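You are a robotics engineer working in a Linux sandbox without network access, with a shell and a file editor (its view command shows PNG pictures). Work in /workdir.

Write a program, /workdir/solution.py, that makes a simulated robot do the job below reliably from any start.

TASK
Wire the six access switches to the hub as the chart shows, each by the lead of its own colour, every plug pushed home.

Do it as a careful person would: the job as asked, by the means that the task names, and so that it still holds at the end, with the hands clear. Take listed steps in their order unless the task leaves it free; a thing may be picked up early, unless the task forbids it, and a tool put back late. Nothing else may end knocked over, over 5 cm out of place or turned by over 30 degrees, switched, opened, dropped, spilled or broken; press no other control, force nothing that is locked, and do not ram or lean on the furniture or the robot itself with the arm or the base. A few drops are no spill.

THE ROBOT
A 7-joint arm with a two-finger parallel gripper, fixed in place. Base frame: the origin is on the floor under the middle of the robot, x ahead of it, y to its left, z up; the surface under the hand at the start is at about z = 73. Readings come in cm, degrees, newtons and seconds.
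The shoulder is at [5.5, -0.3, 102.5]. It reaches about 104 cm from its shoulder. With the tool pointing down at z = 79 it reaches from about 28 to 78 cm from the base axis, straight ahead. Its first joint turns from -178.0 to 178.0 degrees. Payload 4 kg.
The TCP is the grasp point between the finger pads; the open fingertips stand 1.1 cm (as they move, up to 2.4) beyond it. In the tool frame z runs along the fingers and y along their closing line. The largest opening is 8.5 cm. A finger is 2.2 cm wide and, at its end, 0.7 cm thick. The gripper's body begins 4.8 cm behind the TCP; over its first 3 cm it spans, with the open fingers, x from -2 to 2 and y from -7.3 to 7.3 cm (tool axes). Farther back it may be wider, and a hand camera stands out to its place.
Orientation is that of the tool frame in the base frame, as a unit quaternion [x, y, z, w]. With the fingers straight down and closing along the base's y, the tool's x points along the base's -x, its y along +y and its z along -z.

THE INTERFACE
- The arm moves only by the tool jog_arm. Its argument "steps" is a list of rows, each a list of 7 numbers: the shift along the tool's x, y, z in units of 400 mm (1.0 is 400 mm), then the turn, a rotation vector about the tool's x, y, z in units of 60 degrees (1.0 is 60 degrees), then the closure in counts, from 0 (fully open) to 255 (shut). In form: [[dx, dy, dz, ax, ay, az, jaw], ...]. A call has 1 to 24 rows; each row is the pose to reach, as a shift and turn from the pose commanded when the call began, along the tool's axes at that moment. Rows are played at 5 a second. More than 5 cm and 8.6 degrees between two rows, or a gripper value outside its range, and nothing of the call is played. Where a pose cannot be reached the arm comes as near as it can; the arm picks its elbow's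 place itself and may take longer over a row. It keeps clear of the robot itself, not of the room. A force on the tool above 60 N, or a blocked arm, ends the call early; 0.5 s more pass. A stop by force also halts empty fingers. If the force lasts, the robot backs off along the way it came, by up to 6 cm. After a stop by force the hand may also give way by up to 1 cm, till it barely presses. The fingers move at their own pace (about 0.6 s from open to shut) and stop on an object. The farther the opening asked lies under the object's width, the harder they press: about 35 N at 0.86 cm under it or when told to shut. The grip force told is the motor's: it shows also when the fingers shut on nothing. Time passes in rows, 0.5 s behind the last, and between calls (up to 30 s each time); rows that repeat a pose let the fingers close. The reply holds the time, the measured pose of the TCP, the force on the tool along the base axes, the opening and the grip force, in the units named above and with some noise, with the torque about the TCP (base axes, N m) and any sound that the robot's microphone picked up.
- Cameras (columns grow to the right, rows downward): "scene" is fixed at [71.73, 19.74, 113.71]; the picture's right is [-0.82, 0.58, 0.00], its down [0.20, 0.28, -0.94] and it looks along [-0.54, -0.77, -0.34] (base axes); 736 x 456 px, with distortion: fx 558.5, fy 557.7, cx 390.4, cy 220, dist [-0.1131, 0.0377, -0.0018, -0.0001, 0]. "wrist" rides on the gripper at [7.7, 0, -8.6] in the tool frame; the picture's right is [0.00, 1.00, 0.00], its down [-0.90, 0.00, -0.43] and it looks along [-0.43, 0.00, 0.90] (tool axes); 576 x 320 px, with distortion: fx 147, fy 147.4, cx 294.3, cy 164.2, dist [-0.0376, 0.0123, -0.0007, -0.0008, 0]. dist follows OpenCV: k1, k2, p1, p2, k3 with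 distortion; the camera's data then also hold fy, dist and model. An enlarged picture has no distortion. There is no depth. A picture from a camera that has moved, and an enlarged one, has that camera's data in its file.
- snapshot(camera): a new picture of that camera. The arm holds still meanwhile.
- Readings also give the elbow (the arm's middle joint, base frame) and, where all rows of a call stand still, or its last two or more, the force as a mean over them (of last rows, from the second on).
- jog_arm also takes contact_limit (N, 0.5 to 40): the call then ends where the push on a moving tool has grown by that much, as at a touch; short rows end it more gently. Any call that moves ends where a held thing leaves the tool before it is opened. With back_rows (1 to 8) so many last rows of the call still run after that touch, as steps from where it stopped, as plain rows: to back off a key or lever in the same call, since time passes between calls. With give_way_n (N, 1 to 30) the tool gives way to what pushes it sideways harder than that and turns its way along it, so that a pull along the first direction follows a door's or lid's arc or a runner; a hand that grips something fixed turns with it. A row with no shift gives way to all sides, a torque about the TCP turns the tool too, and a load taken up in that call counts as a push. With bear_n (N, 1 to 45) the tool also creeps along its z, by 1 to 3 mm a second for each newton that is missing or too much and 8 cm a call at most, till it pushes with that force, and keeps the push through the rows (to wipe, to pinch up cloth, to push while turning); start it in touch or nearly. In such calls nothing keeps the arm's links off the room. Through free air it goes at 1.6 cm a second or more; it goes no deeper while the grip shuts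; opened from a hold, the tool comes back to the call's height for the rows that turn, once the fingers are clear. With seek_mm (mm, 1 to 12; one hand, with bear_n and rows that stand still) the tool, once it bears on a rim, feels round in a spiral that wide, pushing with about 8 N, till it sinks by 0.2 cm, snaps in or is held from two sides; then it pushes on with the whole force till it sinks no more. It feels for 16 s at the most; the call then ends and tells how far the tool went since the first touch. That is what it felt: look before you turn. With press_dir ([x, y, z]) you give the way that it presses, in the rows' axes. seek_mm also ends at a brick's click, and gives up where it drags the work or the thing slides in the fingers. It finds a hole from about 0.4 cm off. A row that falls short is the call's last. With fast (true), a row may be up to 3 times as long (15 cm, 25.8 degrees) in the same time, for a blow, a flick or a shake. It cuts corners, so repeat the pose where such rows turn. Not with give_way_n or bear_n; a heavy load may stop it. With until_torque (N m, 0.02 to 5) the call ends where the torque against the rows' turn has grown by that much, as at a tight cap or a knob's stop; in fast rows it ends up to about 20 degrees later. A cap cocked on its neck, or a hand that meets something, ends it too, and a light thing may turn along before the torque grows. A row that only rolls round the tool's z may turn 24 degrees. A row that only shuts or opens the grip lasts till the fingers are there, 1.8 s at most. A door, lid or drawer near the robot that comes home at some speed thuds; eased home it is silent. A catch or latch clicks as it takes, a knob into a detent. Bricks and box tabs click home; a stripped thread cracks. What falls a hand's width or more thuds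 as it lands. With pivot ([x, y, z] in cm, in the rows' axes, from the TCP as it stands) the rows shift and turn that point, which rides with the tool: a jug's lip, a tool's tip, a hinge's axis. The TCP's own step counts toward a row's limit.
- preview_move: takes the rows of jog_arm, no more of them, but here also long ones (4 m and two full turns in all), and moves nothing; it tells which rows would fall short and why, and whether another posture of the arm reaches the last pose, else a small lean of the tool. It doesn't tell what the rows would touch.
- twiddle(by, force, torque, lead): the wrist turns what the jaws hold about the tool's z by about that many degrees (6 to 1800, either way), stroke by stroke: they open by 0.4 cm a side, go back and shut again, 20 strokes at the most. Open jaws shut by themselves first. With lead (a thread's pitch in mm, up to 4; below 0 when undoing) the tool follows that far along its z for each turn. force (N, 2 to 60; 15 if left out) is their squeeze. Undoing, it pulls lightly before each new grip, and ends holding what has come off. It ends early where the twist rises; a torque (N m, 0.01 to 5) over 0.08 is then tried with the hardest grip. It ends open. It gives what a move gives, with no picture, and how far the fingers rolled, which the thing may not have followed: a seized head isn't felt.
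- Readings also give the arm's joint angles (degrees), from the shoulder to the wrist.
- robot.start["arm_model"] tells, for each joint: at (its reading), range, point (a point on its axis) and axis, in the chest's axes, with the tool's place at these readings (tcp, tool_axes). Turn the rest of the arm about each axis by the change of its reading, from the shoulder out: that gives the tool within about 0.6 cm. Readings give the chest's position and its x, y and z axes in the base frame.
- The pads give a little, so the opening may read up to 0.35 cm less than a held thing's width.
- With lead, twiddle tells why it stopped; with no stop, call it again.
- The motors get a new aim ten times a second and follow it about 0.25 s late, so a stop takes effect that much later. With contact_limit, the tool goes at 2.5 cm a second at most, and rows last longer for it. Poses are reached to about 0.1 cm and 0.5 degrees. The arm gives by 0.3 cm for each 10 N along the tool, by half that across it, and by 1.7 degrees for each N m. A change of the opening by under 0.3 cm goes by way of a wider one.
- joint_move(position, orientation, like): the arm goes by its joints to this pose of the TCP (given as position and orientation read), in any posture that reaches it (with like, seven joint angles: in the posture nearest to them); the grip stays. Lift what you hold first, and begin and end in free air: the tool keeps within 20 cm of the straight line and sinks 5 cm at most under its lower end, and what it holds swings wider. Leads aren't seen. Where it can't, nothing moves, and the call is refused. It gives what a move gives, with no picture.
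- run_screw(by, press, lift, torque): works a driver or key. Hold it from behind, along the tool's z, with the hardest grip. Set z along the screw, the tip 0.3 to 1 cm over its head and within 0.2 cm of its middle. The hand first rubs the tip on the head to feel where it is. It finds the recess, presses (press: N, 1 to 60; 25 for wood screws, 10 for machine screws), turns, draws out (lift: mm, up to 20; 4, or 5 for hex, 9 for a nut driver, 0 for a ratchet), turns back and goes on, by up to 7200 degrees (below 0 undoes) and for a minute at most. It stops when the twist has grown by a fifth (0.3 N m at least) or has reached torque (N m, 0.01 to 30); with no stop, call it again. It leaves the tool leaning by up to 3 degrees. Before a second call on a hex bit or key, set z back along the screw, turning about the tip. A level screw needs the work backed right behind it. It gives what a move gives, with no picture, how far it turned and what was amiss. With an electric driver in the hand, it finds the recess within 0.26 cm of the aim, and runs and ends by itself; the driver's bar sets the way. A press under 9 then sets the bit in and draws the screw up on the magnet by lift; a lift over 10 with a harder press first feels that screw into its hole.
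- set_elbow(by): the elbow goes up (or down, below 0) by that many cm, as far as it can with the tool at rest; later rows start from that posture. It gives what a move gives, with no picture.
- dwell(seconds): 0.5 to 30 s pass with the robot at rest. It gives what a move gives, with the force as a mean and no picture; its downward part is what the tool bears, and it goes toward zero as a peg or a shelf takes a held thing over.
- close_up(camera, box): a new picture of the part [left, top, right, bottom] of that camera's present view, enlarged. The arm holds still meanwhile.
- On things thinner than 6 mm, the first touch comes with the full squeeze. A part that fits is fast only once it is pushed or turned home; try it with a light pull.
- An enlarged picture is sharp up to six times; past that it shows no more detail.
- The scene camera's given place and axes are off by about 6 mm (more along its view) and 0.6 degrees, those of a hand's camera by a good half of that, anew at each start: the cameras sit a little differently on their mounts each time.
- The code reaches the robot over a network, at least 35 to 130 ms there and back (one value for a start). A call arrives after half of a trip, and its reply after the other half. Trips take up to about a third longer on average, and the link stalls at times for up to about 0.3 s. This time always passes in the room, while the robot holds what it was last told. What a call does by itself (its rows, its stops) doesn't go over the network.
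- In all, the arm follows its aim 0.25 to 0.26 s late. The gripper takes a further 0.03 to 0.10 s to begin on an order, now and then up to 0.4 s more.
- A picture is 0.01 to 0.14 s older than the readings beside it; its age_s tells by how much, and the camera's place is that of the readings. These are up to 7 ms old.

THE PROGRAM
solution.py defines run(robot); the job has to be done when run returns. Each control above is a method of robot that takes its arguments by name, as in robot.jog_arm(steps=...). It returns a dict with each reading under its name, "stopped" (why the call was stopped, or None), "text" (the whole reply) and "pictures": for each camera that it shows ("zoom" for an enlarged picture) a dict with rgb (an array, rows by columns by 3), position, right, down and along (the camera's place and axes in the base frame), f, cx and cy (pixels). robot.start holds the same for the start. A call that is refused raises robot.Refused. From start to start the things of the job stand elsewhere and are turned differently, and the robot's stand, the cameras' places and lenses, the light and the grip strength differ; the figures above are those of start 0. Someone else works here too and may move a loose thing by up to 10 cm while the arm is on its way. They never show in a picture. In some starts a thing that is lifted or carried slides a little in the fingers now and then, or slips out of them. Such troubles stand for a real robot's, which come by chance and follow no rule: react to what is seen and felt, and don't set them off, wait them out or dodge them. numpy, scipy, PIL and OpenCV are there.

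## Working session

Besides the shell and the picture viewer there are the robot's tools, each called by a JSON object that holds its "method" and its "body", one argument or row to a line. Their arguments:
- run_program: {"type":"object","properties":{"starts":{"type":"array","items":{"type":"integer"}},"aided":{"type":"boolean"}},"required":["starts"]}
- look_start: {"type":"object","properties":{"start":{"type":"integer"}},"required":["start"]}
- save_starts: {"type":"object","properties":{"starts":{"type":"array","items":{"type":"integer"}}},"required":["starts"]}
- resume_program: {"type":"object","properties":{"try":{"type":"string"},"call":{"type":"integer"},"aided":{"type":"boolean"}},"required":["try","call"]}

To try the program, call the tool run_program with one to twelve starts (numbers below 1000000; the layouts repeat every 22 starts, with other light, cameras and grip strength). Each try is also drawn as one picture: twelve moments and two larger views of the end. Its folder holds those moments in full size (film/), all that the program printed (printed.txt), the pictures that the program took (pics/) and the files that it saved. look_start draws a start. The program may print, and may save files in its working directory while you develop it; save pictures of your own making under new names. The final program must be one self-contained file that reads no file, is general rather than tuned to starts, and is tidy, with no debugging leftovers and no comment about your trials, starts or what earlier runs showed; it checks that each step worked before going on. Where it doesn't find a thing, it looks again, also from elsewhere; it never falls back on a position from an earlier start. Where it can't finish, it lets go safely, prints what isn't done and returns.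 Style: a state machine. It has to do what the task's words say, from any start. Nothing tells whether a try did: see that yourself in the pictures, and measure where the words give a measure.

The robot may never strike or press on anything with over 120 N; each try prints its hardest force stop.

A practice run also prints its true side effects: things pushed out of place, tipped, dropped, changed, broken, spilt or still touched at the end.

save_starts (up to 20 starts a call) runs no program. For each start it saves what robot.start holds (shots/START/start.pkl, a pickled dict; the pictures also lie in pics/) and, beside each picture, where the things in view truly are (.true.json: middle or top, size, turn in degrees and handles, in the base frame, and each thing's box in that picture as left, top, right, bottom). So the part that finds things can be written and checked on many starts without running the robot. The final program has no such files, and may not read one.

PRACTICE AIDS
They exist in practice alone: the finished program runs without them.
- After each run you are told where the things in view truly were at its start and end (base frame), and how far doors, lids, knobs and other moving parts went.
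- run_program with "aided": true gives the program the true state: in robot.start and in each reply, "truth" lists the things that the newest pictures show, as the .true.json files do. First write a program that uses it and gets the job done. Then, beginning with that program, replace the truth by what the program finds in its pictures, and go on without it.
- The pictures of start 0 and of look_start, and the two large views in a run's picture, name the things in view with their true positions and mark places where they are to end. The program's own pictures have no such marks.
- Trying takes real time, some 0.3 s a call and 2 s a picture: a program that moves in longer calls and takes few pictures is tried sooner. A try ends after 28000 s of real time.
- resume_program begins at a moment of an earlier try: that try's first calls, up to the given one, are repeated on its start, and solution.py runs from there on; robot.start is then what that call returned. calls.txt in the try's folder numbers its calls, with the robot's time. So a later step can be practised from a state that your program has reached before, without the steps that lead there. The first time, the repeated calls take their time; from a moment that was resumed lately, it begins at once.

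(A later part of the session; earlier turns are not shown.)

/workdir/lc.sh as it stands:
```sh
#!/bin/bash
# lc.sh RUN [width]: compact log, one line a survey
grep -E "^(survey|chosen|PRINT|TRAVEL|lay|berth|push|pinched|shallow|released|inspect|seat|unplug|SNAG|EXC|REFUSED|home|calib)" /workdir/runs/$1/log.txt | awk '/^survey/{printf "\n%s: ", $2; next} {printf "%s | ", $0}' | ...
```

View /workdir/v/a.png

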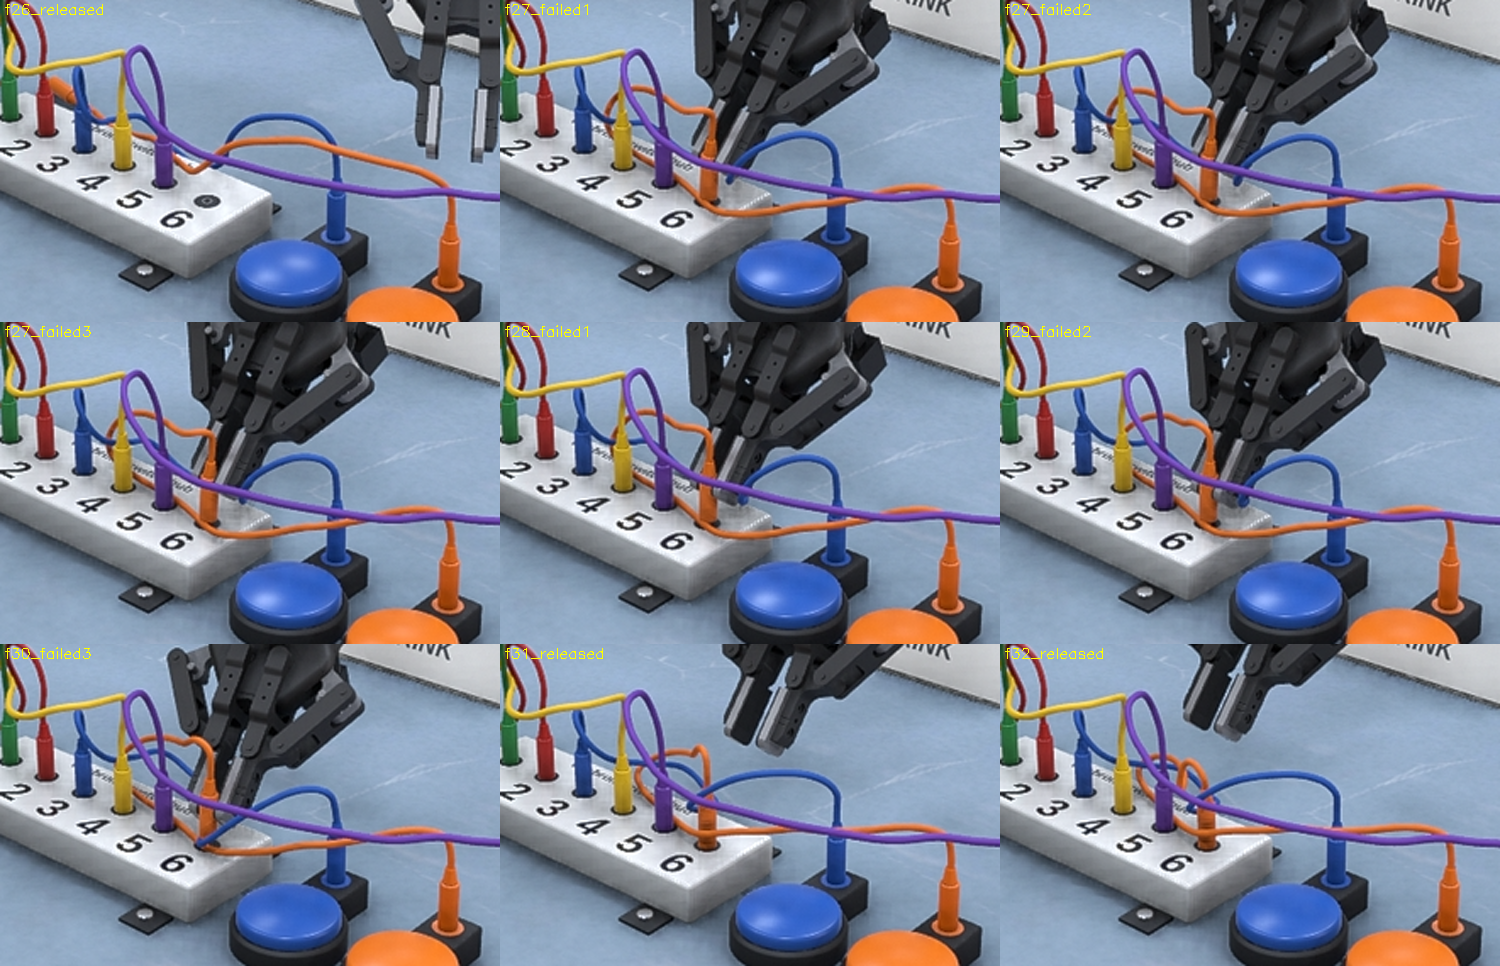

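```bash
cd /workdir && cat src/f_room.py
```

```text
# ---------------------------------------------------------------- room for the hand

def hand_balls(width):
    """Balls that fill the hand and its mouth: centres in the tool frame, radii, and which are fingertips."""
    half = width / 2
    finger = [(x, half + 0.35, z, 0.35) for x in (0.28, 0.82) for z in (2.1, 1.6, 1.05, 0.5)]
    finger += [(0.55, half + 0.7, -0.2, 0.7), (0.55, half + 0.75, -1.2, 0.75), (0.6, half + 1.2, -2.0, 0.85),
               (1.1, 0.7 * half + 0.9, -3.5, 1.0), (1.1, 0.4 * half + 1.2, -5.2, 1.0), (0.4, 4.6, -7.3, 1.5)]
    finger += [(0.4, y, z, 0.9) for y, z in np.linspace((half + 2.4, -2.7), (5.5 + 0.25 * half, -6.4), 5)]
    balls = [(sx * x, sy * y, z, r) for x, y, z, r in finger for sx in (-1, 1) for sy in (-1, 1)]
    balls += [(0, y, -7.4, 2.2) for y in (-2.4, 0, 2.4)] + [(0, 0, z, 3.9) for z in (-11.5, -14)]
    balls += [(0, 0, z, 4.9) for z in range(-17, -38, -4)] + [(8, 0, -9.7, 2.0), (5.5, 0, -11, 1.3)]
    balls += [(-4.1, y, z, 1.6) for y in (-1.3, 0, 1.3) for z in (-9.7, -11.4)]
    balls += [(6, y, -15.5, 2.4) for y in (-3, 0, 3)]
    balls += [(x, 0, z, 0.5) for x in (-0.5, 0.5) for z in (1.2, 0, -1.2, -2.4)]
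    balls = np.array(balls, float)
    return balls[:, :3], balls[:, 3], balls[:, 3] < 0.5


def box_distance(points, low, high):
    return np.linalg.norm(np.maximum(np.maximum(np.subtract(low, points), np.subtract(points, high)), 0), axis=-1)


def post_distance(points, top, radius):
    offset = points - top
    return np.hypot(np.maximum(np.hypot(offset[..., 0], offset[..., 1]) - radius, 0), np.maximum(offset[..., 2], 0))


class Room:
    """What the hand has to keep off: the firm things, and the leads, which give way."""

    def __init__(self, bench, chart, taken, cables, arches):
        self.bench, self.chart, self.taken, self.cables, self.arches = bench, chart, taken, cables, arches
        leads = [np.vstack(both) for both in zip(cables, arches)]
        self.trees = [cKDTree(points) for points in leads]
        self.top = max([bench.table_z, *(np.sort(points[:, 2])[-5] for points in leads if len(points) > 5)])

    def with_cables(self, cables):
        return Room(self.bench, self.chart, self.taken, [np.vstack(both) for both in zip(self.cables, cables)],
                    self.arches)

    def without_flat_cables(self):
        return Room(self.bench, self.chart, self.taken,
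                    [points[points[:, 2] > self.bench.table_z + 1.2] for points in self.cables], self.arches)

    def clearance(self, points, but=None):
        """Distance to the hub, the switches, the chart and the standing plugs but the one in socket `but`."""
        bench = self.bench
        local = bench.local(points)
        folded = np.concatenate([np.abs(local[..., :1]), local[..., 1:]], -1)
        distances = [self.chart.clearance(points) - 0.4, box_distance(local, *HUB_BOX), box_distance(folded, *HUB_FEET)]
        for cap, socket in zip(bench.caps, bench.local(bench.sockets[6:])):
            distances.append(post_distance(points, cap, CAP_RADIUS + 0.5))
            distances.append(box_distance(local - socket, *BLOCK_BOX))
        for index in self.taken - {but}:
            top = bench.sockets[index] + (BARREL_LENGTH + RELIEF_LENGTH) * UP
            distances.append(post_distance(points, top, BARREL_RADIUS))
        return np.min(distances, 0)

    def hand_clearance(self, poses, width, but=None):
        """The least gap between hand and firm things; the fingertips may come nearer, and touch the table."""
        centres, radii, tips = hand_balls(width)
        points = np.array([pose.to_base(centres) for pose in poses])
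        gaps = self.clearance(points, but) - radii + 0.2 * tips
        return min(gaps.min(), (points[..., 2] - radii)[:, ~tips].min() - self.bench.table_z)

    def lead_distance(self, points, but=None):
        return np.min([tree.query(points, distance_upper_bound=8)[0].clip(max=8)
                       for colour, tree in enumerate(self.trees) if colour != but], 0)

    def brush(self, poses, width, but=None):
        """How deep the hand dips into leads other than the one of colour `but`, summed over these poses."""
        centres, radii, _ = hand_balls(width)
        points = np.array([pose.to_base(centres) for pose in poses])
        return np.maximum(radii - self.lead_distance(points, but), 0).max(1).sum()

    def pinch_gap(self, pose, width, but):
        """The gap between other leads and the space that the fingertips sweep as they shut."""
        span = np.linspace(-width / 2 - 0.7, width / 2 + 0.7, 13)
        points = [(x, y, z) for x in np.linspace(-1.05, 1.05, 6) for y in span for z in (2.35, 1.9, 1.4, 0.9)]
        return self.lead_distance(pose.to_base(points), but).min()

    def snare_gap(self, pose, width, but):
        """The gap between other leads and the way down of the fingers' mouth: what crosses that gets caught."""
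        mouth = pose.to_base([(0, y, FINGER_CORNER[2]) for y in np.linspace(-width / 2, width / 2, 5)])
        return self.lead_distance(mouth + np.arange(2, 24, 0.5)[:, None, None] * UP, but).min()


# ---------------------------------------------------------------- planning

def plan_route(arm, chart, goal, posture, height):
    """Poses with their postures that lead up to `height`, across and down to a goal, keeping off the chart."""
    centres, radii, _ = hand_balls(arm.width)

    def misses(joints, even, place):
        pose = arm.hand_at(joints)
        points = pose.to_base(centres)
        crowding = [height - 3 - (points[:, 2] - radii).min(),
                    2.5 - (chart.clearance(points) - radii).min() if chart else 0,
                    (pose.tilt - 65) / 10, *(np.abs(joints) - JOINT_LIMITS) / 2]
        return np.r_[pose.place - place, (joints - even) / 8, 3 * np.maximum(crowding, 0)]

    count = int(max(np.linalg.norm(goal.place - arm.pose.place) / 16, np.abs(posture - arm.joints).max() / 35)) + 1
    route = []
    for share in np.linspace(0, 1, count + 1):
        even = arm.joints + share * (posture - arm.joints)
        place = arm.pose.place + share * (goal.place - arm.pose.place)
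        joints = least_squares(misses, even, args=(even, np.r_[place[:2], max(place[2], height)]), ftol=1e-3).x
        route.append((arm.hand_at(joints), joints))
    return [step for step in route if not step[0].is_near(arm.pose, 2, 6) and not step[0].is_near(goal, 2, 6)] \
        + [(goal, posture)]


@dataclass
class Grasp:
    """A pose of the hand, its opening, how hard it is to get there, and the plug as it will sit in the tool frame."""
    pose: Pose
    width: float
    cost: float
    held: Plug = None


def tip_corner(tilt):
    """The fingertips' lower corner in the tool frame."""
    return FINGER_CORNER * [np.clip(tilt / 20, -1, 1), 1, 1]


def nominal_hold(colour, angle, behind):
    """A plug in the tool frame at `angle` to the fingers, whose corner is `behind` its face and flush with its side."""
    way = turn(LEFT, angle) @ UP
    return Plug(colour, FINGER_CORNER + behind * way + BARREL_RADIUS * np.cross(LEFT, way), way)


def opening(skew, play):
    """How wide the fingers open to come down skew on a plug."""
    return (2 * BARREL_RADIUS + 2.2 * abs(np.sin(np.radians(skew)))) / np.cos(np.radians(skew)) + play


def reach_cost(arm, room, pose, width, colour):
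    """What it takes to bring the open fingers down to a pose on a lead; inf if they can't get there."""
    descent = [pose.shifted(height * UP) for height in (0, 1.5, 4, 8)]
    gap = room.pinch_gap(pose, width, colour)
    if gap < 0.18:
        return np.inf
    strain, firm = arm.strain(descent[0], descent[-1]), room.hand_clearance(descent, width)
    snare = room.snare_gap(pose, width, colour)
    if strain >= 1 or firm < 0.3 or snare < 0.5:
        return np.inf
    return 2 * strain ** 2 + max(0.8 - firm, 0) + 8 * max(0.5 - gap, 0) + 2 * max(1.2 - snare, 0) \
        + 0.7 * room.brush(descent, width, colour)


def plan_grasp(arm, room, plug, holds):
    """The best way to take a loose plug so that it can be plugged in, or None.

    `holds` gives a cost for each angle between plug and fingers.  These may come `skew` to the plug, as they turn it
    into line when they shut.
    """
    def choice_cost(choice):
        skew, angle, behind, play = choice
        return abs(skew) / 20 + holds[angle] + abs(behind - 2.1) + 0.6 * (1.4 - play)

    best = None
    for choice in sorted(product((0, 12, -12, 24, -24, 36, -36), holds, (2.1, 1.8, 2.35), (1.4, 0.9, 0.55)),
                         key=choice_cost):
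        if best and choice_cost(choice) > best.cost - 0.1:
            break
        skew, angle, behind, play = choice
        tilt = 90 + plug.pitch - angle
        width = opening(skew, play)
        held = nominal_hold(plug.colour, angle, behind)
        pose = Pose.holding(held.at(-behind), plug.at(-behind), heading(plug.way) + skew, tilt)
        pose = pose.shifted(max(room.bench.table_z - pose.to_base(tip_corner(tilt))[2], 0) * UP)
        cost = choice_cost(choice) + reach_cost(arm, room, pose, width, plug.colour)
        if cost < (best.cost if best else np.inf):
            best = Grasp(pose, width, cost, held)
    return best


def plan_shallow_grasp(arm, room, plug):
    """The best way to shift a plug with the fingertips, or None.

    They keep above the cables that lie beside it, unless the hand has to lean towards the shoulder to reach it.
    """
    table_z, above, best = room.bench.table_z, room.without_flat_cables(), None
    for lean, skew, behind, play, flip in product((0, 13), (0, 15, -15, 30, -30, 45, -45), (1.4, 0.7, 2.1), (1.2, 0.6),
                                                  (0, 180)):
        cost = lean / 10 + abs(skew) / 20 + abs(behind - 1.4) + 0.6 * (1.2 - play) + flip / 360
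        if best and cost > best.cost - 0.1:
            continue
        middle = plug.at(-behind)
        tips = np.r_[middle[:2], max(middle[2] - BARREL_RADIUS, table_z + 2 * CABLE_RADIUS)]
        axes = turn(level(heading(middle - arm.shoulder) - 90), lean) @ tool_axes(heading(plug.way) + skew + flip, 0)
        pose, width = Pose(tips - axes @ tip_corner(0), axes), opening(skew, play)
        cost += reach_cost(arm, room if lean else above, pose, width, plug.colour)
        if cost < (best.cost if best else np.inf):
            way = level(heading(plug.way) + skew)
            best = Grasp(pose, width, cost, Plug(plug.colour, middle + behind * way, way).seen_from(pose))
    return best


def on_fingertips(place, axes, height):
    """The shut hand with these axes over a place, with its lowest corner at this height."""
    return Pose(np.r_[place[:2], height + np.abs(axes[2, :2]) @ [1.1, 0.9]] - axes @ tip_corner(0), axes)


def winding_stroke(arm, room, grasp, home):
    """Poses that fold a caught cable towards the chart's corner, poses that wind it there, and the cm that this gains.

    The cable stays straight, as its slack would push the chart.  The fingers lean off the card, bear on its side, take
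    it back to where the chart `home` stood, and turn as far as the wrist does.  Where that gains nothing, they only
    fold the cable.  Places are complex numbers here: outward and forward from where the cable goes in.
    """
    chart, start = room.chart, grasp.pose
    crossing = chart.crossing(room.cables[grasp.held.colour])
    side = chart.side_of(crossing)
    places = np.array([start.to_base(tip_corner(0)), chart.corner(side), home.corner(side)]) - crossing
    first, bearing, last = places @ (side * chart.across + 1j * chart.forward) + [0, BEARING, BEARING]
    last = bearing + (last - bearing) / max(abs(last - bearing) / 2, 1)
    stretched = max(overhang(grasp.held) - np.angle(first) / 2.5, bearing.real) + 1.5j
    pointing = 0.27 * side * chart.across - 0.49 * chart.forward - UP
    lean = Rotation.align_vectors([pointing], [start.axes[:, 2]])[0].as_rotvec()
    folded = max(85 - side * wrap(heading(start.axes @ grasp.held.way) - heading(-chart.forward)), 30)
    taut = folded + max((stretched - bearing).real / WINDING_RATE, 50)

    def pose_at(angle, place, share=1.0):
        axes = Rotation.from_rotvec(share * lean).as_matrix() @ start.axes @ turn(UP, -side * angle)
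        return on_fingertips(crossing + place.real * side * chart.across + place.imag * chart.forward, axes,
                             room.bench.table_z + 0.05 + np.sin(np.pi * share))

    fold = [pose_at(share * folded, first * (stretched / first) ** share, share)
            for share in np.linspace(0, 1, int(folded / 10) + 1)]
    wind = [pose_at(angle, np.interp(angle, (folded, taut, taut + 70), (stretched, bearing, last)))
            for angle in np.arange(folded + 10, 360, 10)]
    while fold and arm.strain(start, *fold, *wind) >= 1:
        (wind or fold).pop()
    gain = WINDING_RATE * (folded + 10 * len(wind) - taut)
    return (fold, wind, gain) if gain > 1 else (fold[:-2], [], 0)


def unwinding(room, start, angle):
    """Poses that unwind a cable that was wound by this angle, drawing it away from the chart's corner."""
    chart = room.chart
    side, tips = chart.side_of(start.place), start.to_base(tip_corner(0))
    shift = (WINDING_RATE * angle + 2.5) * unit(side * chart.across + 1.5 * chart.forward)
    return [on_fingertips(tips + share * shift, start.axes @ turn(UP, side * share * (angle + 30)),
                          room.bench.table_z + 0.3) for share in np.linspace(0, 1, angle // 10 + 4)]


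def plan_freeing(arm, room, colour):
    """The best way to pinch a caught cable in front of the chart for winding it out, or None."""
    chart, points, best = room.chart, room.cables[colour], None
    crossing = chart.crossing(points)
    line = trace_cable(points[~chart.is_behind(points)], crossing)
    lengths = lengths_along(np.vstack([crossing - CABLE_RADIUS * UP, line]))[1:]
    slacks = lengths - np.linalg.norm(chart.corner(chart.side_of(crossing)) - crossing) - BEARING.real - 1
    for index in np.flatnonzero((slacks[1:-1] > -0.5) & (slacks[1:-1] < 8)) + 1:
        point, way = line[index], unit(line[index - 1] - line[index + 1])
        corner = np.r_[point[:2], max(point[2] - 1.2, room.bench.table_z)]
        for skew, tilt, width, flip in product((0, 25, -25, 45, -45), (0, 12, 24, -12, -24), (2.2, 1.3), (0, 180)):
            cost = abs(slacks[index]) / 4 + abs(skew) / 45 + abs(tilt) / 20 + 0.5 * (2.2 - width)
            if best and cost > best.cost - 0.1:
                continue
            pose = Pose.holding(tip_corner(5 * tilt), corner, heading(way) + skew + flip, tilt)
            held = held_cable(colour, pose, heading(way) + skew, lengths[index])
            grasp = Grasp(pose, width + abs(skew) / 30, cost, held)
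            grasp.cost += reach_cost(arm, room, pose, grasp.width, colour)
            if grasp.cost < (best.cost if best else np.inf):
                fold, wind, gain = winding_stroke(arm, room, grasp, chart)
                grasp.cost += 0.7 * max(4.5 - gain, 0)
                log("  freeing", round(slacks[index], 1), skew, tilt, width, flip, round(grasp.cost, 2), round(gain, 1), len(fold), len(wind))
                if len(fold + wind) > 5 and (best is None or grasp.cost < best.cost):
                    best = grasp
    return best


def held_cable(colour, pose, yaw, length):
    """In the tool frame, a plug at the end of a cable that leaves the fingertips level, in this direction."""
    face = pose.to_base(tip_corner(0)) + 0.2 * UP + (length + RELIEF_LENGTH + BARREL_LENGTH) * level(yaw)
    return Plug(colour, face, level(yaw)).seen_from(pose)


def plan_pinch(arm, room, colour, line, anchor, tried):
    """The best way to take a lead by its cable near the start of `line`, or None; `tried` are places to shun.

    Cable that the line doesn't account for is taken to hang beyond its start.
    """
    if len(line) < 3:
        return None
    lengths = lengths_along(line)
    reaches = np.zeros(len(line)) if anchor is None else np.linalg.norm(line - anchor, axis=1)
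    unseen = max(CABLE_LENGTH - reaches.min() - lengths[-1 if anchor is None else reaches.argmin()] - 2, 0)
    best = None
    for index in range(1, min(len(line) - 1, 22)):
        point, way = line[index], unit(line[index - 1] - line[index + 1])
        beyond = min(lengths[index] + unseen, CABLE_LENGTH - reaches[index] - 3)
        if abs(way[2]) > 0.75 or room.clearance(point) < 0.3 or beyond > CABLE_LENGTH - 16:
            continue
        base = lengths[index] / 5 + 3 * sum(np.linalg.norm(point - place) < 2 for place in tried)
        for skew, tilt, width, flip in product((0, 25, -25, 45, -45), (25, 45, 0, -25), (2.2, 1.3), (0, 180)):
            cost = base + abs(skew) / 30 + abs(tilt - 25) / 60 + 0.5 * (2.2 - width) + flip / 360
            if best and cost > best.cost - 0.1:
                continue
            width += abs(skew) / 30
            corner = np.r_[point[:2], max(point[2] - 0.9, room.bench.table_z)]
            pose = Pose.holding(tip_corner(tilt), corner, heading(way) + skew + flip, tilt)
            cost += reach_cost(arm, room, pose, width, colour)
            if cost < (best.cost if best else np.inf):
                along = level(heading(way) + skew)
                face = corner + 0.4 * UP + (beyond + RELIEF_LENGTH + BARREL_LENGTH) * along
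                best = Grasp(pose, width, cost, Plug(colour, face, along).seen_from(pose))
    return best


def overhang(held):
    """The length of cable between the fingers and a held lead's plug."""
    return (held.tail - tip_corner(0)) @ held.way


def plan_laying(arm, room, held, now, other_end, anchored):
    """Where to lay a held end of a lead, whose plug lies as `now`, so that it is easy to take again, or None.

    The cable is stiff and pushes the plug along unless it lies nearly stretched; an anchored one must not go taut.
    A free end that is not behind the row is dragged there.
    """
    bench, beyond = room.bench, overhang(held)
    stretch = CABLE_LENGTH + (20 if bench.local(other_end)[1] < 2 else 0)
    tilt = float(np.clip(wrap(90 * np.sign(held.way[0]) - np.degrees(np.arctan2(held.way[0], held.way[2]))), -30, 50))
    options = []
    for across, away, lean in product(range(-39, 40, 3), range(8, 27, 2), range(0, 181, 20)):
        way = level(heading(bench.across) + lean)
        plug = Plug(held.colour, bench.point(across, away, BARREL_RADIUS) + way * BARREL_LENGTH / 2, way)
        fingers = plug.tail - beyond * way
        if bench.local(fingers)[1] < 6:
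            continue
        span, bend = np.linalg.norm(plug.tail - other_end), abs(wrap(heading(plug.tail - other_end) - heading(way)))
        cost = np.linalg.norm(plug.middle - now.middle) / 20 + abs(away - 14) / 12 + 1 - way[:2] @ now.way[:2]
        if not anchored:
            options.append((cost + abs(way @ bench.away) + bend / 60 + max(stretch - span, 0) / 4, plug))
        elif np.linalg.norm(fingers - other_end) < CABLE_LENGTH - beyond - 6:
            options.append((cost + bend / 20 + abs(CABLE_LENGTH - 10 - span) / 3, plug))
    if not options:
        return None
    spines = np.array([plug.at(np.arange(-5.0, 3.0)) for _, plug in options])
    space = np.minimum(room.lead_distance(spines, held.colour), room.clearance(spines) - 1).min(1)
    costs = np.array([cost for cost, _ in options]) + 2 * np.maximum(2.5 - space, 0)
    for plug in (options[index][1] for index in costs.argsort()[:80]):
        pose = Pose.holding(held.middle, plug.middle, heading(plug.way) + (180 if held.way[0] < 0 else 0), tilt)
        lowest = pose.to_base([tip_corner(tilt), held.face, held.at(-BARREL_LENGTH)])[:, 2] \
            - [0, BARREL_RADIUS, BARREL_RADIUS]
        pose = pose.shifted((bench.table_z - lowest.min()) * UP)
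        if reach_cost(arm, room, pose, 3.0, held.colour) < 2:
            grasp = plan_grasp(arm, room, plug, HOLDS)
            if grasp and grasp.cost < 2:
                return pose
    return None


def plugging_pose(socket, held, yaw):
    """The hand that has the plug `held` (in the tool frame) upright and home in the socket."""
    axes = tool_axes(yaw, -np.degrees(np.arctan2(held.way[0], held.way[2])))
    axes = turn(level(yaw), np.degrees(np.arcsin(held.way[1]))) @ axes
    return Pose(socket - axes @ held.face, axes)


def stand_off(bench, berth):
    """Where the hand waits before it brings a plug to its socket, pushing other leads aside."""
    return berth.shifted(2.5 * bench.away + (PIN_LENGTH + 2.5) * UP)


def plan_plugging(arm, room, index, held):
    """The best pose of the hand for a plug that is home in a socket, or None.

    The hand leans away from the robot if it can, which tips the cable towards the robot, off the loose leads.
    """
    best = None
    for lean in sorted(range(-180, 180, 10), key=abs):
        cost = (lean / (50 if index < 6 else 75)) ** 2
        if best and cost > best.cost:
            break
        pose = plugging_pose(room.bench.sockets[index], held, heading(room.bench.away) + lean)
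        sweep = [stand_off(room.bench, pose), pose, pose.shifted(2 * UP), pose.backed(2), pose.backed(5)]
        firm, strain = room.hand_clearance(sweep, RELEASE_WIDTH, but=index), arm.strain(*sweep)
        if firm > 0.3 and strain < 1:
            cost += 2 * strain ** 2 + max(1.0 - firm, 0) + 0.25 * room.brush(sweep, RELEASE_WIDTH, held.colour)
            if best is None or cost < best.cost:
                best = Grasp(pose, RELEASE_WIDTH, cost, held)
    return best


def plan_berths(arm, room, index, colour):
    """For each angle of hold with which a plug can go into this socket, the best pose of the hand."""
    berths = {angle: plan_plugging(arm, room, index, nominal_hold(colour, angle, 2.1)) for angle in HOLDS}
    return {angle: berth for angle, berth in berths.items() if berth}


def best_berth(arm, room, index, colour):
    """The best way to take hold of the plug that stands in a socket, or None."""
    return min(plan_berths(arm, room, index, colour).values(), key=lambda berth: berth.cost, default=None)


def hold_costs(berths):
    """What each angle of hold costs more than the best of them."""
    costs = {angle: HOLDS[angle] + berth.cost for angle, berth in berths.items()}
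    return {angle: cost - min(costs.values()) for angle, cost in costs.items()}
```

```bash
cd /workdir && cat mkres.py; cat res.py; cat e10.py; cat build.sh; cat mkfinal.py; grep -n "snapshot\|close_up" runs/042_start144/calls.txt | wc -l; head -5 runs/042_start144/calls.txt
```

```text
"""mkres.py RUN -> res.py: resumed(robot) gives a Job with that run's bench, chart and mount"""
from dev import *
run=sys.argv[1]; c=printed(run,'chart')
open('/workdir/res.py','w').write(f'''
class Proxy:
    def __init__(self, robot):
        self._robot = robot
        a, b = robot.snapshot(camera="scene"), robot.snapshot(camera="wrist")
        self.start = {{"chest position": [0, 0, 102.48], **robot.start, **b, "pictures": {{**a["pictures"], **b["pictures"]}}, "arm_model": {{"point": [[{pickle.load(open('/workdir/shots/%d/start.pkl'%(int(run.split('start')[1])%22),'rb'))['arm_model']['point'][0][0]}]]}}}}
    def __getattr__(self, name): return getattr(self._robot, name)
def resumed(robot):
    job = Job(Proxy(robot))
    job.arm.mount = np.array({printed(run,'mount').tolist()})
    job.bench = Bench({printed(run,'sockets').tolist()})
    job.chart = Chart({c[:3].tolist()}, {c[3]}); job.chart.wiring = {{0:1,2:3,3:0,4:2,1:5,5:4}}
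    job.chart_home = job.chart
    job.room = Room(job.bench, job.chart, set(), [np.zeros((1, 3))] * 6, [np.zeros((0, 3))] * 6)
    log("sockets", job.bench.sockets.tolist()); log("mount", job.arm.mount.tolist()); log("chart", {c.tolist()})
    return job
''')

class Proxy:
    def __init__(self, robot):
        self._robot = robot
        a, b = robot.snapshot(camera="scene"), robot.snapshot(camera="wrist")
        self.start = {"chest position": [0, 0, 102.48], **robot.start, **b, "pictures": {**a["pictures"], **b["pictures"]}, "arm_model": {"point": [[6.0]]}}
    def __getattr__(self, name): return getattr(self._robot, name)
def resumed(robot):
    job = Job(Proxy(robot))
    job.arm.mount = np.array([0.3245412724019928, -0.05273907411604897, 0.6491514106319991, -0.0004145598625448093, -0.002798929790299429, 0.0005871045292201515])
    job.bench = Bench([[34.92229592801915, -13.512250554224714, 75.54297224294741], [34.92238922984133, -16.912250552944535, 75.54297224294741], [34.922482531663505, -20.312250551664352, 75.54297224294741], [34.92257583348568, -23.712250550384173, 75.54297224294741], [34.922669135307856, -27.11225054910399, 75.54297224294741], [34.92276243713003, -30.51225054782381, 75.54297224294741], [37.42072293524506, 8.974708696941725, 74.9781186263474], [37.429869277594975, -45.510484400918635, 74.9781186263474], [37.41720750312449, 1.4779921638228797, 74.9781186263474], [37.41980176527174, -6.01432538079368, 74.9781186263474], [37.427983673847635, -38.01104287501401, 74.9781186263474], [37.43145465728593, -53.01214880515065, 74.9781186263474]])
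    job.chart = Chart([64.92058642776585, -21.203151802822354, 73.97787767358966], -94.09038242362199); job.chart.wiring = {0:1,2:3,3:0,4:2,1:5,5:4}
    job.chart_home = job.chart
    job.room = Room(job.bench, job.chart, set(), [np.zeros((1, 3))] * 6, [np.zeros((0, 3))] * 6)
    log("sockets", job.bench.sockets.tolist()); log("mount", job.arm.mount.tolist()); log("chart", [64.92058642776585, -21.203151802822354, 73.97787767358966, -94.09038242362199])
    return job


def run(robot):
    job = resumed(robot)
    job.room = Room(job.bench, job.chart, set(range(12)), job.room.cables, job.room.arches)
    job.withdraw()
    log("end", job.bench.local(job.arm.pose.place), job.arm.force)
    film(job, "end")
#!/bin/bash
# dev build: all parts plus the logging helpers
cd /workdir; python3 - "$@" <<'PY'
import glob,sys
parts=[open(f).read().rstrip('\n')+'\n' for f in sorted(glob.glob('src/[a-x]_*.py'))]
parts+=[open(f).read() for f in sys.argv[1:]]
open('solution.py','w').write('\n\n'.join(parts))
PY
python3 -m pyflakes solution.py 2>/dev/null || python3 -c "import ast;ast.parse(open('solution.py').read())"
"""Writes final.py: the parts without the development lines; reports long lines and unused names."""
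import ast, glob, re, builtins
parts = [open(f).read().rstrip('\n') + '\n' for f in sorted(glob.glob('/workdir/src/[a-w]_*.py'))]
lines = []
for line in '\n\n'.join(parts).split('\n'):
    if re.search(r'(?<![\w.])(log|film|peek|keep_survey|log_hold)\(|# dev', line): continue
    lines.append(line.replace(' as refusal', ''))
text = '\n'.join(lines)
open('/workdir/final.py', 'w').write(text)
tree = ast.parse(text)
for n, line in enumerate(lines, 1):
    if len(line) > 120: print('long', n, len(line), line.strip()[:70])
    if line != line.rstrip(): print('space', n)
words = re.findall(r'\w+', text)
defs = {n.name for n in ast.walk(tree) if isinstance(n, (ast.FunctionDef, ast.ClassDef))}
defs |= {t.id for n in tree.body if isinstance(n, ast.Assign) for tt in n.targets for t in ast.walk(tt) if isinstance(t, ast.Name)}
defs |= {a.asname or a.name for n in tree.body if isinstance(n, (ast.Import, ast.ImportFrom)) for a in n.names}
defs |= {n.attr for n in ast.walk(tree) if isinstance(n, ast.Attribute) and isinstance(n.ctx, ast.Store)}
print('once', sorted(d for d in defs if words.count(d) == 1 and d.upper() not in words))
for f in ast.walk(tree):
    if isinstance(f, ast.FunctionDef):
        stores = {n.id for n in ast.walk(f) if isinstance(n, ast.Name) and isinstance(n.ctx, ast.Store)}
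        args = {a.arg for n in ast.walk(f) if isinstance(n, ast.arguments) for a in n.args + n.kwonlyargs + [x for x in (n.vararg, n.kwarg) if x]}
        loads = {n.id for n in ast.walk(f) if isinstance(n, ast.Name) and isinstance(n.ctx, ast.Load)}
        unused = (stores | args) - loads - {'_', 'self', 'cls'}
        if unused: print('unused in', f.name, unused)
known = defs | set(dir(builtins)) | {n.id for n in ast.walk(tree) if isinstance(n, ast.Name) and isinstance(n.ctx, ast.Store)} | {n.arg for n in ast.walk(tree) if isinstance(n, ast.arg)} | {'error'}
print('unknown', {n.id for n in ast.walk(tree) if isinstance(n, ast.Name)} - known, len(lines), 'lines')
626
1 2.6 s joint_move
2 5.1 s joint_move
3 7.6 s joint_move
4 10.3 s joint_move
5 12.8 s joint_move
```

```bash
cd /workdir && for d in runs/037_* runs/042_*; do echo "$d $(grep -c '^STATE INSERT' $d/log.txt) inserts; failed: $(ls $d | grep -c failed); rounds $(grep -c '^survey' $d/log.txt); $(grep '^STATE PARK' $d/log.txt)"; done; grep -n "" runs/042_start144/calls.txt | awk '$2>1660 && $2<1725' | head -90 | awk '{printf "%s %s %s; ", $1,$2,$4}'; grep -B2 -A3 "^survey 27" runs/042_start144/log.txt; cat e9.py
```

```text
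runs/037_start153 12 inserts; failed: 0; rounds 13; STATE PARK t=993.1 real=1812
runs/037_start22 12 inserts; failed: 0; rounds 16; STATE PARK t=1160.6 real=2007
runs/037_start23 12 inserts; failed: 0; rounds 14; STATE PARK t=1021.6 real=1738
runs/037_start29 13 inserts; failed: 1; rounds 15; STATE PARK t=1181.4 real=2150
runs/037_start32 12 inserts; failed: 0; rounds 16; STATE PARK t=1200.0 real=2022
runs/037_start35 12 inserts; failed: 0; rounds 16; STATE PARK t=1165.5 real=2028
runs/037_start40 14 inserts; failed: 0; rounds 40; STATE PARK t=2545.1 real=4056
runs/037_start46 13 inserts; failed: 0; rounds 34; STATE PARK t=2350.9 real=3707
runs/042_start110 12 inserts; failed: 0; rounds 16; STATE PARK t=1174.8 real=1827
runs/042_start132 13 inserts; failed: 1; rounds 17; STATE PARK t=1268.3 real=1948
runs/042_start144 24 inserts; failed: 12; rounds 33; STATE PARK t=2371.4 real=3452
runs/042_start160 12 inserts; failed: 0; rounds 14; STATE PARK t=1099.7 real=1604
runs/042_start166 25 inserts; failed: 12; rounds 35; STATE PARK t=2392.0 real=3640
runs/042_start169 17 inserts; failed: 5; rounds 22; STATE PARK t=1617.8 real=2547
runs/042_start26 12 inserts; failed: 0; rounds 20; STATE PARK t=1425.7 real=2086
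runs/042_start36 13 inserts; failed: 1; rounds 16; STATE PARK t=1216.3 real=1931
runs/042_start39 12 inserts; failed: 0; rounds 15; STATE PARK t=1036.8 real=1583
runs/042_start41 13 inserts; failed: 1; rounds 17; STATE PARK t=1243.4 real=1928
runs/042_start62 15 inserts; failed: 3; rounds 23; STATE PARK t=1743.7 real=2523
runs/042_start68 12 inserts; failed: 0; rounds 22; STATE PARK t=1537.9 real=2311
1244:1244 1662.4 jog_arm; 1245:1245 1662.5 close_up; 1246:1246 1662.6 close_up; 1247:1247 1669.9 jog_arm; 1248:1248 1670.0 snapshot; 1249:1249 1671.9 joint_move; 1250:1250 1673.7 joint_move; 1251:1251 1673.8 close_up; 1252:1252 1673.9 close_up; 1253:1253 1674.0 close_up; 1254:1254 1674.2 close_up; 1255:1255 1675.9 joint_move; 1256:1256 1677.7 joint_move; 1257:1257 1677.8 close_up; 1258:1258 1677.9 close_up; 1259:1259 1678.0 close_up; 1260:1260 1678.1 close_up; 1261:1261 1680.2 joint_move; 1262:1262 1682.2 joint_move; 1263:1263 1682.3 close_up; 1264:1264 1682.4 close_up; 1265:1265 1682.5 close_up; 1266:1266 1682.6 close_up; 1267:1267 1685.2 jog_arm; 1268:1268 1687.4 joint_move; 1269:1269 1689.6 joint_move; 1270:1270 1691.7 joint_move; 1271:1271 1693.8 joint_move; 1272:1272 1694.8 joint_move; 1273:1273 1694.9 close_up; 1274:1274 1697.1 jog_arm; 1275:1275 1697.2 close_up; 1276:1276 1701.3 jog_arm; 1277:1277 1702.3 jog_arm; 1278:1278 1703.2 jog_arm; 1279:1279 1704.8 jog_arm; 1280:1280 1706.0 jog_arm; 1281:1281 1707.6 jog_arm; 1282:1282 1707.7 close_up; 1283:1283 1713.8 joint_move; 1284:1284 1716.3 joint_move; 1285:1285 1718.8 joint_move; 1286:1286 1721.4 joint_move; 1287:1287 1722.4 joint_move; 1288:1288 1722.5 close_up; 1289:1289 1724.7 jog_arm; STATE SURVEY t=1669.9 real=2325
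chart match 598 608 606
survey 27
STATE CHOOSE t=1682.2 real=2341
  rank orange 9.7 set()
  move orange 0.0 PICK (array([-12. ,   8. ,   0.5]), 165, 0) (3.6, 1.38, -2.3)
def run(robot):
    job = resumed(robot); arm, ch = job.arm, job.chart
    F = np.array([ch.across, ch.forward, UP])
    def say(tag):
        log(tag, ((arm.pose.to_base(tip) - ch.foot) @ F.T).round(2), "F", (arm.force @ F.T).round(1), "T", (np.array(arm.reply["torque"]) @ F.T).round(2), arm.reply["stopped"])
    arm.grip(1.1)
    axes = turn(ch.across, 14) @ tool_axes(heading(ch.across) + 180, 0)
    log("z", axes[:, 2] @ F.T, "y", axes[:, 1] @ F.T)
    tip = np.array([0, -np.sign(axes[:, 1] @ ch.forward) * 1.25, 2.4])
    goal = Pose(ch.point(4, 3.0) - axes @ tip, axes)
    log("strain", arm.strain(goal))
    job.travel(goal.shifted(3 * ch.normal + 3 * UP), goal)
    arm.go(goal.shifted(0.4 * ch.normal), step=1)
    say("start"); peek(job, "00")
    way = -np.sin(np.radians(62)) * UP - np.cos(np.radians(62)) * ch.forward
    for k, force in enumerate((5, 12, 20, 28)):
        arm.jog([arm.pose] * 8, bear_n=force, press_dir=(way @ arm.pose.axes).tolist())
        say(f"press {force}"); peek(job, f"1{k}")
    for k in range(6):
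        arm.jog([arm.pose.shifted(-0.2 * ch.across)] * 4)
        say(f"slide {k}")
    peek(job, "20")
    arm.go(arm.pose.shifted(3 * ch.normal), step=1)
    peek(job, "30")
```

```bash
cd /workdir && cat src/b_arm.py
```

```text
# ---------------------------------------------------------------- the arm

@dataclass
class Pose:
    """A place of the TCP and the tool's axes there."""
    place: np.ndarray
    axes: np.ndarray

    @classmethod
    def holding(cls, point, target, yaw, tilt):
        """The pose of this yaw and tilt that has a point of the tool frame at `target`."""
        axes = tool_axes(yaw, tilt)
        return cls(target - axes @ point, axes)

    @property
    def yaw(self):
        return heading([-self.axes[1, 1], self.axes[0, 1]])

    @property
    def tilt(self):
        return angle_between(self.axes[:, 2], -UP)

    def shifted(self, by):
        return Pose(self.place + by, self.axes)

    def backed(self, by):
        return self.shifted(-by * self.axes[:, 2])

    def turn_to(self, other):
        return Rotation.from_matrix(self.axes.T @ other.axes).as_rotvec(degrees=True)

    def is_near(self, other, distance, angle):
        return np.linalg.norm(other.place - self.place) <= distance and np.linalg.norm(self.turn_to(other)) <= angle

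    def path_to(self, other, step):
        """Poses on the straight way to another, at most `step` cm and 8 degrees apart; this one is left out."""
        shift, spin = other.place - self.place, self.turn_to(other)
        count = int(max(np.linalg.norm(shift) / step, np.linalg.norm(spin) / 8)) + 1
        return [Pose(self.place + share * shift, self.axes @ Rotation.from_rotvec(np.radians(share * spin)).as_matrix())
                for share in np.arange(1, count + 1) / count]

    def to_base(self, points):
        return self.place + np.asarray(points) @ self.axes.T

    def to_tool(self, points):
        return (np.asarray(points) - self.place) @ self.axes


def ball_joint(first, bend, last):
    """The turn made by three joints in a row, as in the shoulder and the wrist."""
    return turn(UP, first) @ turn(LEFT, bend) @ turn(UP, last)


def ball_joint_angles(turns):
    """For each of several turns both sets of angles that make it: bent one way, and bent the other."""
    angles = np.degrees([np.arctan2(turns[:, 1, 2], turns[:, 0, 2]), np.arccos(np.clip(turns[:, 2, 2], -1, 1)),
                         np.arctan2(turns[:, 2, 1], -turns[:, 2, 0])]).T
    return np.array([angles, wrap(angles * [1, -1, 1] + [180, 0, 180])])


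def triangle_angle(a, b, opposite):
    return np.degrees(np.arccos(np.clip((a * a + b * b - opposite * opposite) / (2 * a * b), -1, 1)))


class Arm:
    """Moves the hand and takes the hand camera's pictures."""

    def __init__(self, robot):
        self.robot = robot
        self.mount = np.zeros(6)
        self.heard, self.stopped = "", False
        self.shoulder = np.array(robot.start["chest position"]) + [robot.start["arm_model"]["point"][0][0], 0, 0]
        self.note(robot.start)
        self.jaw = self.counts(self.width)
        self.wide = View(robot.start["pictures"]["wrist"])
        self.softness = softness(self.wide.rgb)
        log("softness", self.softness)
        self.lens_place = self.pose.to_tool(self.wide.told_place)
        self.lens_axes = self.wide.told_axes @ self.pose.axes

    def note(self, reply):
        self.pose = Pose(np.array(reply["position"], float), Rotation.from_quat(reply["orientation"]).as_matrix())
        self.joints = np.array(reply["joint angles"], float)
        self.width = reply["grip_width"]
        self.force = np.array(reply.get("mean force", reply["contact_force"]), float)
        self.heard += " ".join(line for line in reply["text"].splitlines() if line.startswith("heard"))
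        self.reply = reply  # dev

    def call(self, control, **arguments):
        """Runs one of the robot's moves; False if it was refused or stopped."""
        try:
            reply = control(**arguments)
        except self.robot.Refused as refusal:
            log("REFUSED", refusal)
            return False
        self.note(reply)
        if reply["stopped"] and "contact_limit" not in arguments: log("STOPPED", clock(self), {k: v for k, v in arguments.items() if k != "steps"}, reply["stopped"], self.pose.place, self.force)  # dev
        self.stopped = bool(reply["stopped"])
        return not self.stopped

    # ------------------------------------------------------------ postures

    def hand_at(self, joints):
        upper = ball_joint(joints[0], joints[1], -joints[2])
        fore = upper @ turn(LEFT, joints[3])
        hand = fore @ ball_joint(-joints[4], joints[5], 180 - joints[6])
        return Pose(self.shoulder + UPPER_ARM * upper[:, 2] + FOREARM * fore[:, 2] + HAND_LENGTH * hand[:, 2], hand)

    def postures(self, pose):
        """Joint angles for a pose: one row for each bend of the wrist and each swing of the elbow."""
        span = pose.backed(HAND_LENGTH).place - self.shoulder
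        length = np.linalg.norm(span)
        elbow = 180 - triangle_angle(UPPER_ARM, FOREARM, length)
        lift = angle_between(span, UP) - triangle_angle(UPPER_ARM, length, FOREARM)
        upper = turn(span / length, ELBOW_SWINGS) @ ball_joint(heading(span), lift, 0)
        shoulder = ball_joint_angles(upper)[int(lift < 0)] * [1, 1, -1]
        wrists = ball_joint_angles((upper @ turn(LEFT, elbow)).transpose(0, 2, 1) @ pose.axes)
        wrists = wrap([0, 0, 180] + wrists * [-1, 1, -1])
        return np.vstack([np.column_stack([shoulder, np.full(len(wrist), elbow), wrist]) for wrist in wrists])

    def strains(self, poses):
        """For each posture, how near it comes to a limit or to a straight joint: 0 at ease, 1 and more out of reach."""
        joints = np.abs(np.unwrap([self.postures(pose) for pose in poses], period=360, axis=0))
        limits = 1 - ((JOINT_LIMITS - joints) / JOINT_MARGINS).min(2)
        return np.max([limits, (60 - joints[..., 3]) / 38, (30 - joints[..., 5]) / 30], (0, 1)).clip(min=0)

    def strain(self, *poses):
        return self.strains(poses).min()

    def within_reach(self, pose):
        """This pose, moved on the level to or from the shoulder as little as it takes to reach it at ease."""
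        inward = level(heading(self.shoulder - pose.place))
        poses = [pose.shifted(by * inward) for by in sorted(range(-8, 17, 2), key=abs)]
        return min(poses, key=lambda pose: max(self.strain(pose), 0.85))

    def best_posture(self, *poses):
        """The posture for the first pose that serves them all and is near the present one, and its cost."""
        joints, strains = self.postures(poses[0]), self.strains(poses)
        costs = 2 * strains ** 2 + 10 * (strains >= 1) + np.tile(ELBOW_SWINGS / 90, 2) ** 2 + 0.9 * (joints[:, 5] < 0) \
            + np.linalg.norm(joints - self.joints, axis=1) / 250
        return joints[costs.argmin()], costs.min()

    # ------------------------------------------------------------ moves

    @staticmethod
    def counts(width):
        return float(np.clip(255 * (1 - width / 8.5), 0, 255))

    def jog(self, poses, **options):
        rows = [[*(self.pose.to_tool(pose.place) / 40).tolist(), *(self.pose.turn_to(pose) / 60).tolist(), self.jaw]
                for pose in poses]
        return self.call(self.robot.jog_arm, steps=rows, **options)

    def go(self, *route, step=4.0, limit=None):
        """Goes in straight lines; True if the hand got to the end.  With `limit` it stops at a push of that many N."""
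        path = [pose for a, b in zip((self.pose, *route), route) for pose in a.path_to(b, step)]
        options = {} if limit is None else {"contact_limit": limit}
        return all(self.jog(path[k:k + 20], **options) and self.pose.is_near(path[k:k + 20][-1], 1.2, 4)
                   for k in range(0, len(path), 20))

    def swing(self, pose, joints):
        """Goes by the joints to a pose, in the posture nearest to the given one; True if the hand got there."""
        self.call(self.robot.joint_move, position=pose.place.tolist(),
                  orientation=Rotation.from_matrix(pose.axes).as_quat().tolist(), like=joints.tolist())
        if np.abs(self.joints - joints).max() > 12: log("POSTURE", self.joints.round(), joints.round())  # dev
        return self.pose.is_near(pose, 1.2, 4)

    def press(self, force, rows):
        """Creeps straight down, for the time of so many rows, till the hand bears on something with this force."""
        self.jog([self.pose] * rows, bear_n=force, press_dir=(-self.pose.axes[2]).tolist())

    def grip(self, width):
        self.jaw = self.counts(width)
        self.jog([self.pose] * 2)

    # ------------------------------------------------------------ pictures

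    def aimed_at(self, target, yaw, tilt, distance):
        """The pose from which the camera sees `target` that far off, a little above its axis and the fingers."""
        sight = unit(self.lens_axes[2] - 0.21 * self.lens_axes[1])
        return Pose.holding(self.lens_place + distance * sight, target, yaw, tilt)

    def snapshot(self):
        return View(sharpened(self.robot.snapshot(camera="wrist")["pictures"]["wrist"], self.softness), self.mount)

    def wide_view(self):
        """The hand camera's present field of view, with no new picture."""
        self.wide.told_place = self.pose.to_base(self.lens_place)
        self.wide.told_axes = self.lens_axes @ self.pose.axes.T
        self.wide.correct(self.mount)
        return self.wide

    def close_up(self, points):
        """An enlarged picture that holds these points."""
        return View(sharpened(zoom_on(self.robot, "wrist", self.wide_view(), points), self.softness), self.mount)

    def mosaic(self, points, zoom=2.4):
        """Enlarged pictures that cover these points, joined into one."""
        wide = self.wide_view()
        pixels = np.clip(wide.project(points), 0, wide.size)
        low, high = pixels.min(0), pixels.max(0)
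        counts = np.maximum(np.ceil((high - low) * zoom / wide.size - 0.15), 1).astype(int)
        step = (high - low) / counts
        tiles = [enlarge(self.robot, "wrist", wide.size, low + step * cell - 3, low + step * cell + step + 3)
                 for cell in np.ndindex(*counts)]
        tiles = [sharpened(tile, self.softness) for tile in tiles]
        focal = zoom * wide.focal[0]
        corners = np.array([(np.array([[0, 0], wide.size]) - [t["cx"], t["cy"]]) * focal / t["f"] for t in tiles])
        centre = -corners[:, 0].min(0)
        width, height = (corners[:, 1].max(0) + centre).astype(int)
        rgb = np.zeros((height, width, 3), np.uint8)
        for tile in sorted(tiles, key=lambda t: t["f"]):
            gain = focal / tile["f"]
            warp = np.array([[gain, 0, centre[0] - gain * tile["cx"]], [0, gain, centre[1] - gain * tile["cy"]]])
            cv2.warpAffine(tile["rgb"], warp, (width, height), rgb, cv2.INTER_LINEAR, cv2.BORDER_TRANSPARENT)
        return View({**tiles[-1], "rgb": rgb, "f": focal, "cx": centre[0], "cy": centre[1]}, self.mount)


def enlarge(robot, camera, size, low, high):
    half = size / 2 * np.clip(np.max((high - low) / size), 1 / 6, 1)
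    middle = np.clip((low + high) / 2, half, size - half)
    box = [int(round(edge)) for edge in (*(middle - half), *(middle + half))]
    return robot.close_up(camera=camera, box=box)["pictures"]["zoom"]


def zoom_on(robot, camera, wide, points):
    pixels = np.clip(wide.project(points), 0, wide.size)
    return enlarge(robot, camera, wide.size, pixels.min(0), pixels.max(0))


def box_around(points, margin):
    """Points that span the given ones and a margin on the level."""
    return np.concatenate([np.atleast_2d(points) + margin * level(yaw) for yaw in range(0, 360, 45)])
```

```bash
cd /workdir && for r in 042_start169 042_start62 042_start132 042_start36 042_start41 037_start29; do echo "== $r"; ./lc.sh $r 400 | grep -E "push [-0-9.]* \| BL|did not go|no way"; ls runs/$r | grep failed | tr '\n' ' '; echo; done
python3 - <<'E'
import cv2,numpy as np,glob
ims=[]
fs=sum([sorted(glob.glob(f'/workdir/runs/{r}/*failed*')) for r in '042_start169 042_start62 042_start132 042_start36 042_start41 037_start29'.split()],[])
for n in fs:
    im=cv2.imread(n); h,w=im.shape[:2]
    c=im[int(h*.25):int(h*.8),int(w*.2):int(w*.75)]
    c=cv2.resize(c,(500,310),interpolation=cv2.INTER_CUBIC); cv2.putText(c,n[14:],(4,14),0,.5,(0,255,255),1); ims.append(c)
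cv2.imwrite('v/a.png',np.vstack([np.hstack(ims[i:i+3]) for i in range(0,12,3)]))
E
```

```text
== 042_start169
7: PICK blue [29.8 19. 2.4] to 10 cost 0.07 tilt 50 | BL 30 tilt 40 | push 0.37 | push 0.08 | BL 30 tilt 40 | push 0.33 | push 0.28 | BL 30 tilt 39 | push 0.37 | push 0.28 | PRINT blue lead: the plug did not go in | lay (([37.5, 14. , 2.5]), 0) over -2.6 | 
21: PICK blue [-4.9 18.1 2.5] to 2 cost 0.72 tilt 44 | BL 10 tilt 46 | push 0.34 | push 0.27 | BL 10 tilt 50 | push 0.37 | push 0.15 | BL 10 tilt 48 | push 0.25 | push -0.0 snap | rel gap None | 
f07_failed1.png f07_failed2.png f07_failed3.png f21_failed1.png f21_failed2.png 
== 042_start62
20: PICK yellow [26.5 26.2 2.4] to 8 cost 0.07 tilt 50 | BL 10 tilt 40 | push 0.34 | push 0.25 | BL 10 tilt 40 | push 0.25 | push 0.25 | BL 0 tilt 38 | push 0.29 | push 0.28 | PRINT yellow lead: the plug did not go in | lay (([ 4.8, 13.9, 2.8]), -180) over -2.3 | 
f20_failed1.png f20_failed2.png f20_failed3.png 
== 042_start132
4: PICK orange [-11.1 6.3 2.4] to 5 cost 1.9 tilt 50 | BL 20 tilt 39 | push 0.47 | push 0.45 | BL 20 tilt 40 | push 0.04 snap | rel gap 0.12 | 
f04_failed1.png 
== 042_start36
f02_failed1.png 
== 042_start41
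15: PICK green [-27.4 6.9 2.2] to 9 cost 2.31 tilt 57 | BL 0 tilt 33 | push 0.27 | push 0.06 | BL 0 tilt 33 | push -0.02 snap | rel gap -0.03 | 
f15_failed1.png 
== 037_start29
14: PICK yellow [ 2.7 20.5 2.1] to 3 cost 0.22 tilt 63 | BL 0 tilt 27 | push 0.48 | push 0.36 | BL 10 tilt 35 | push -0.02 snap | rel gap 0.08 | 
f14_failed1.png 
```

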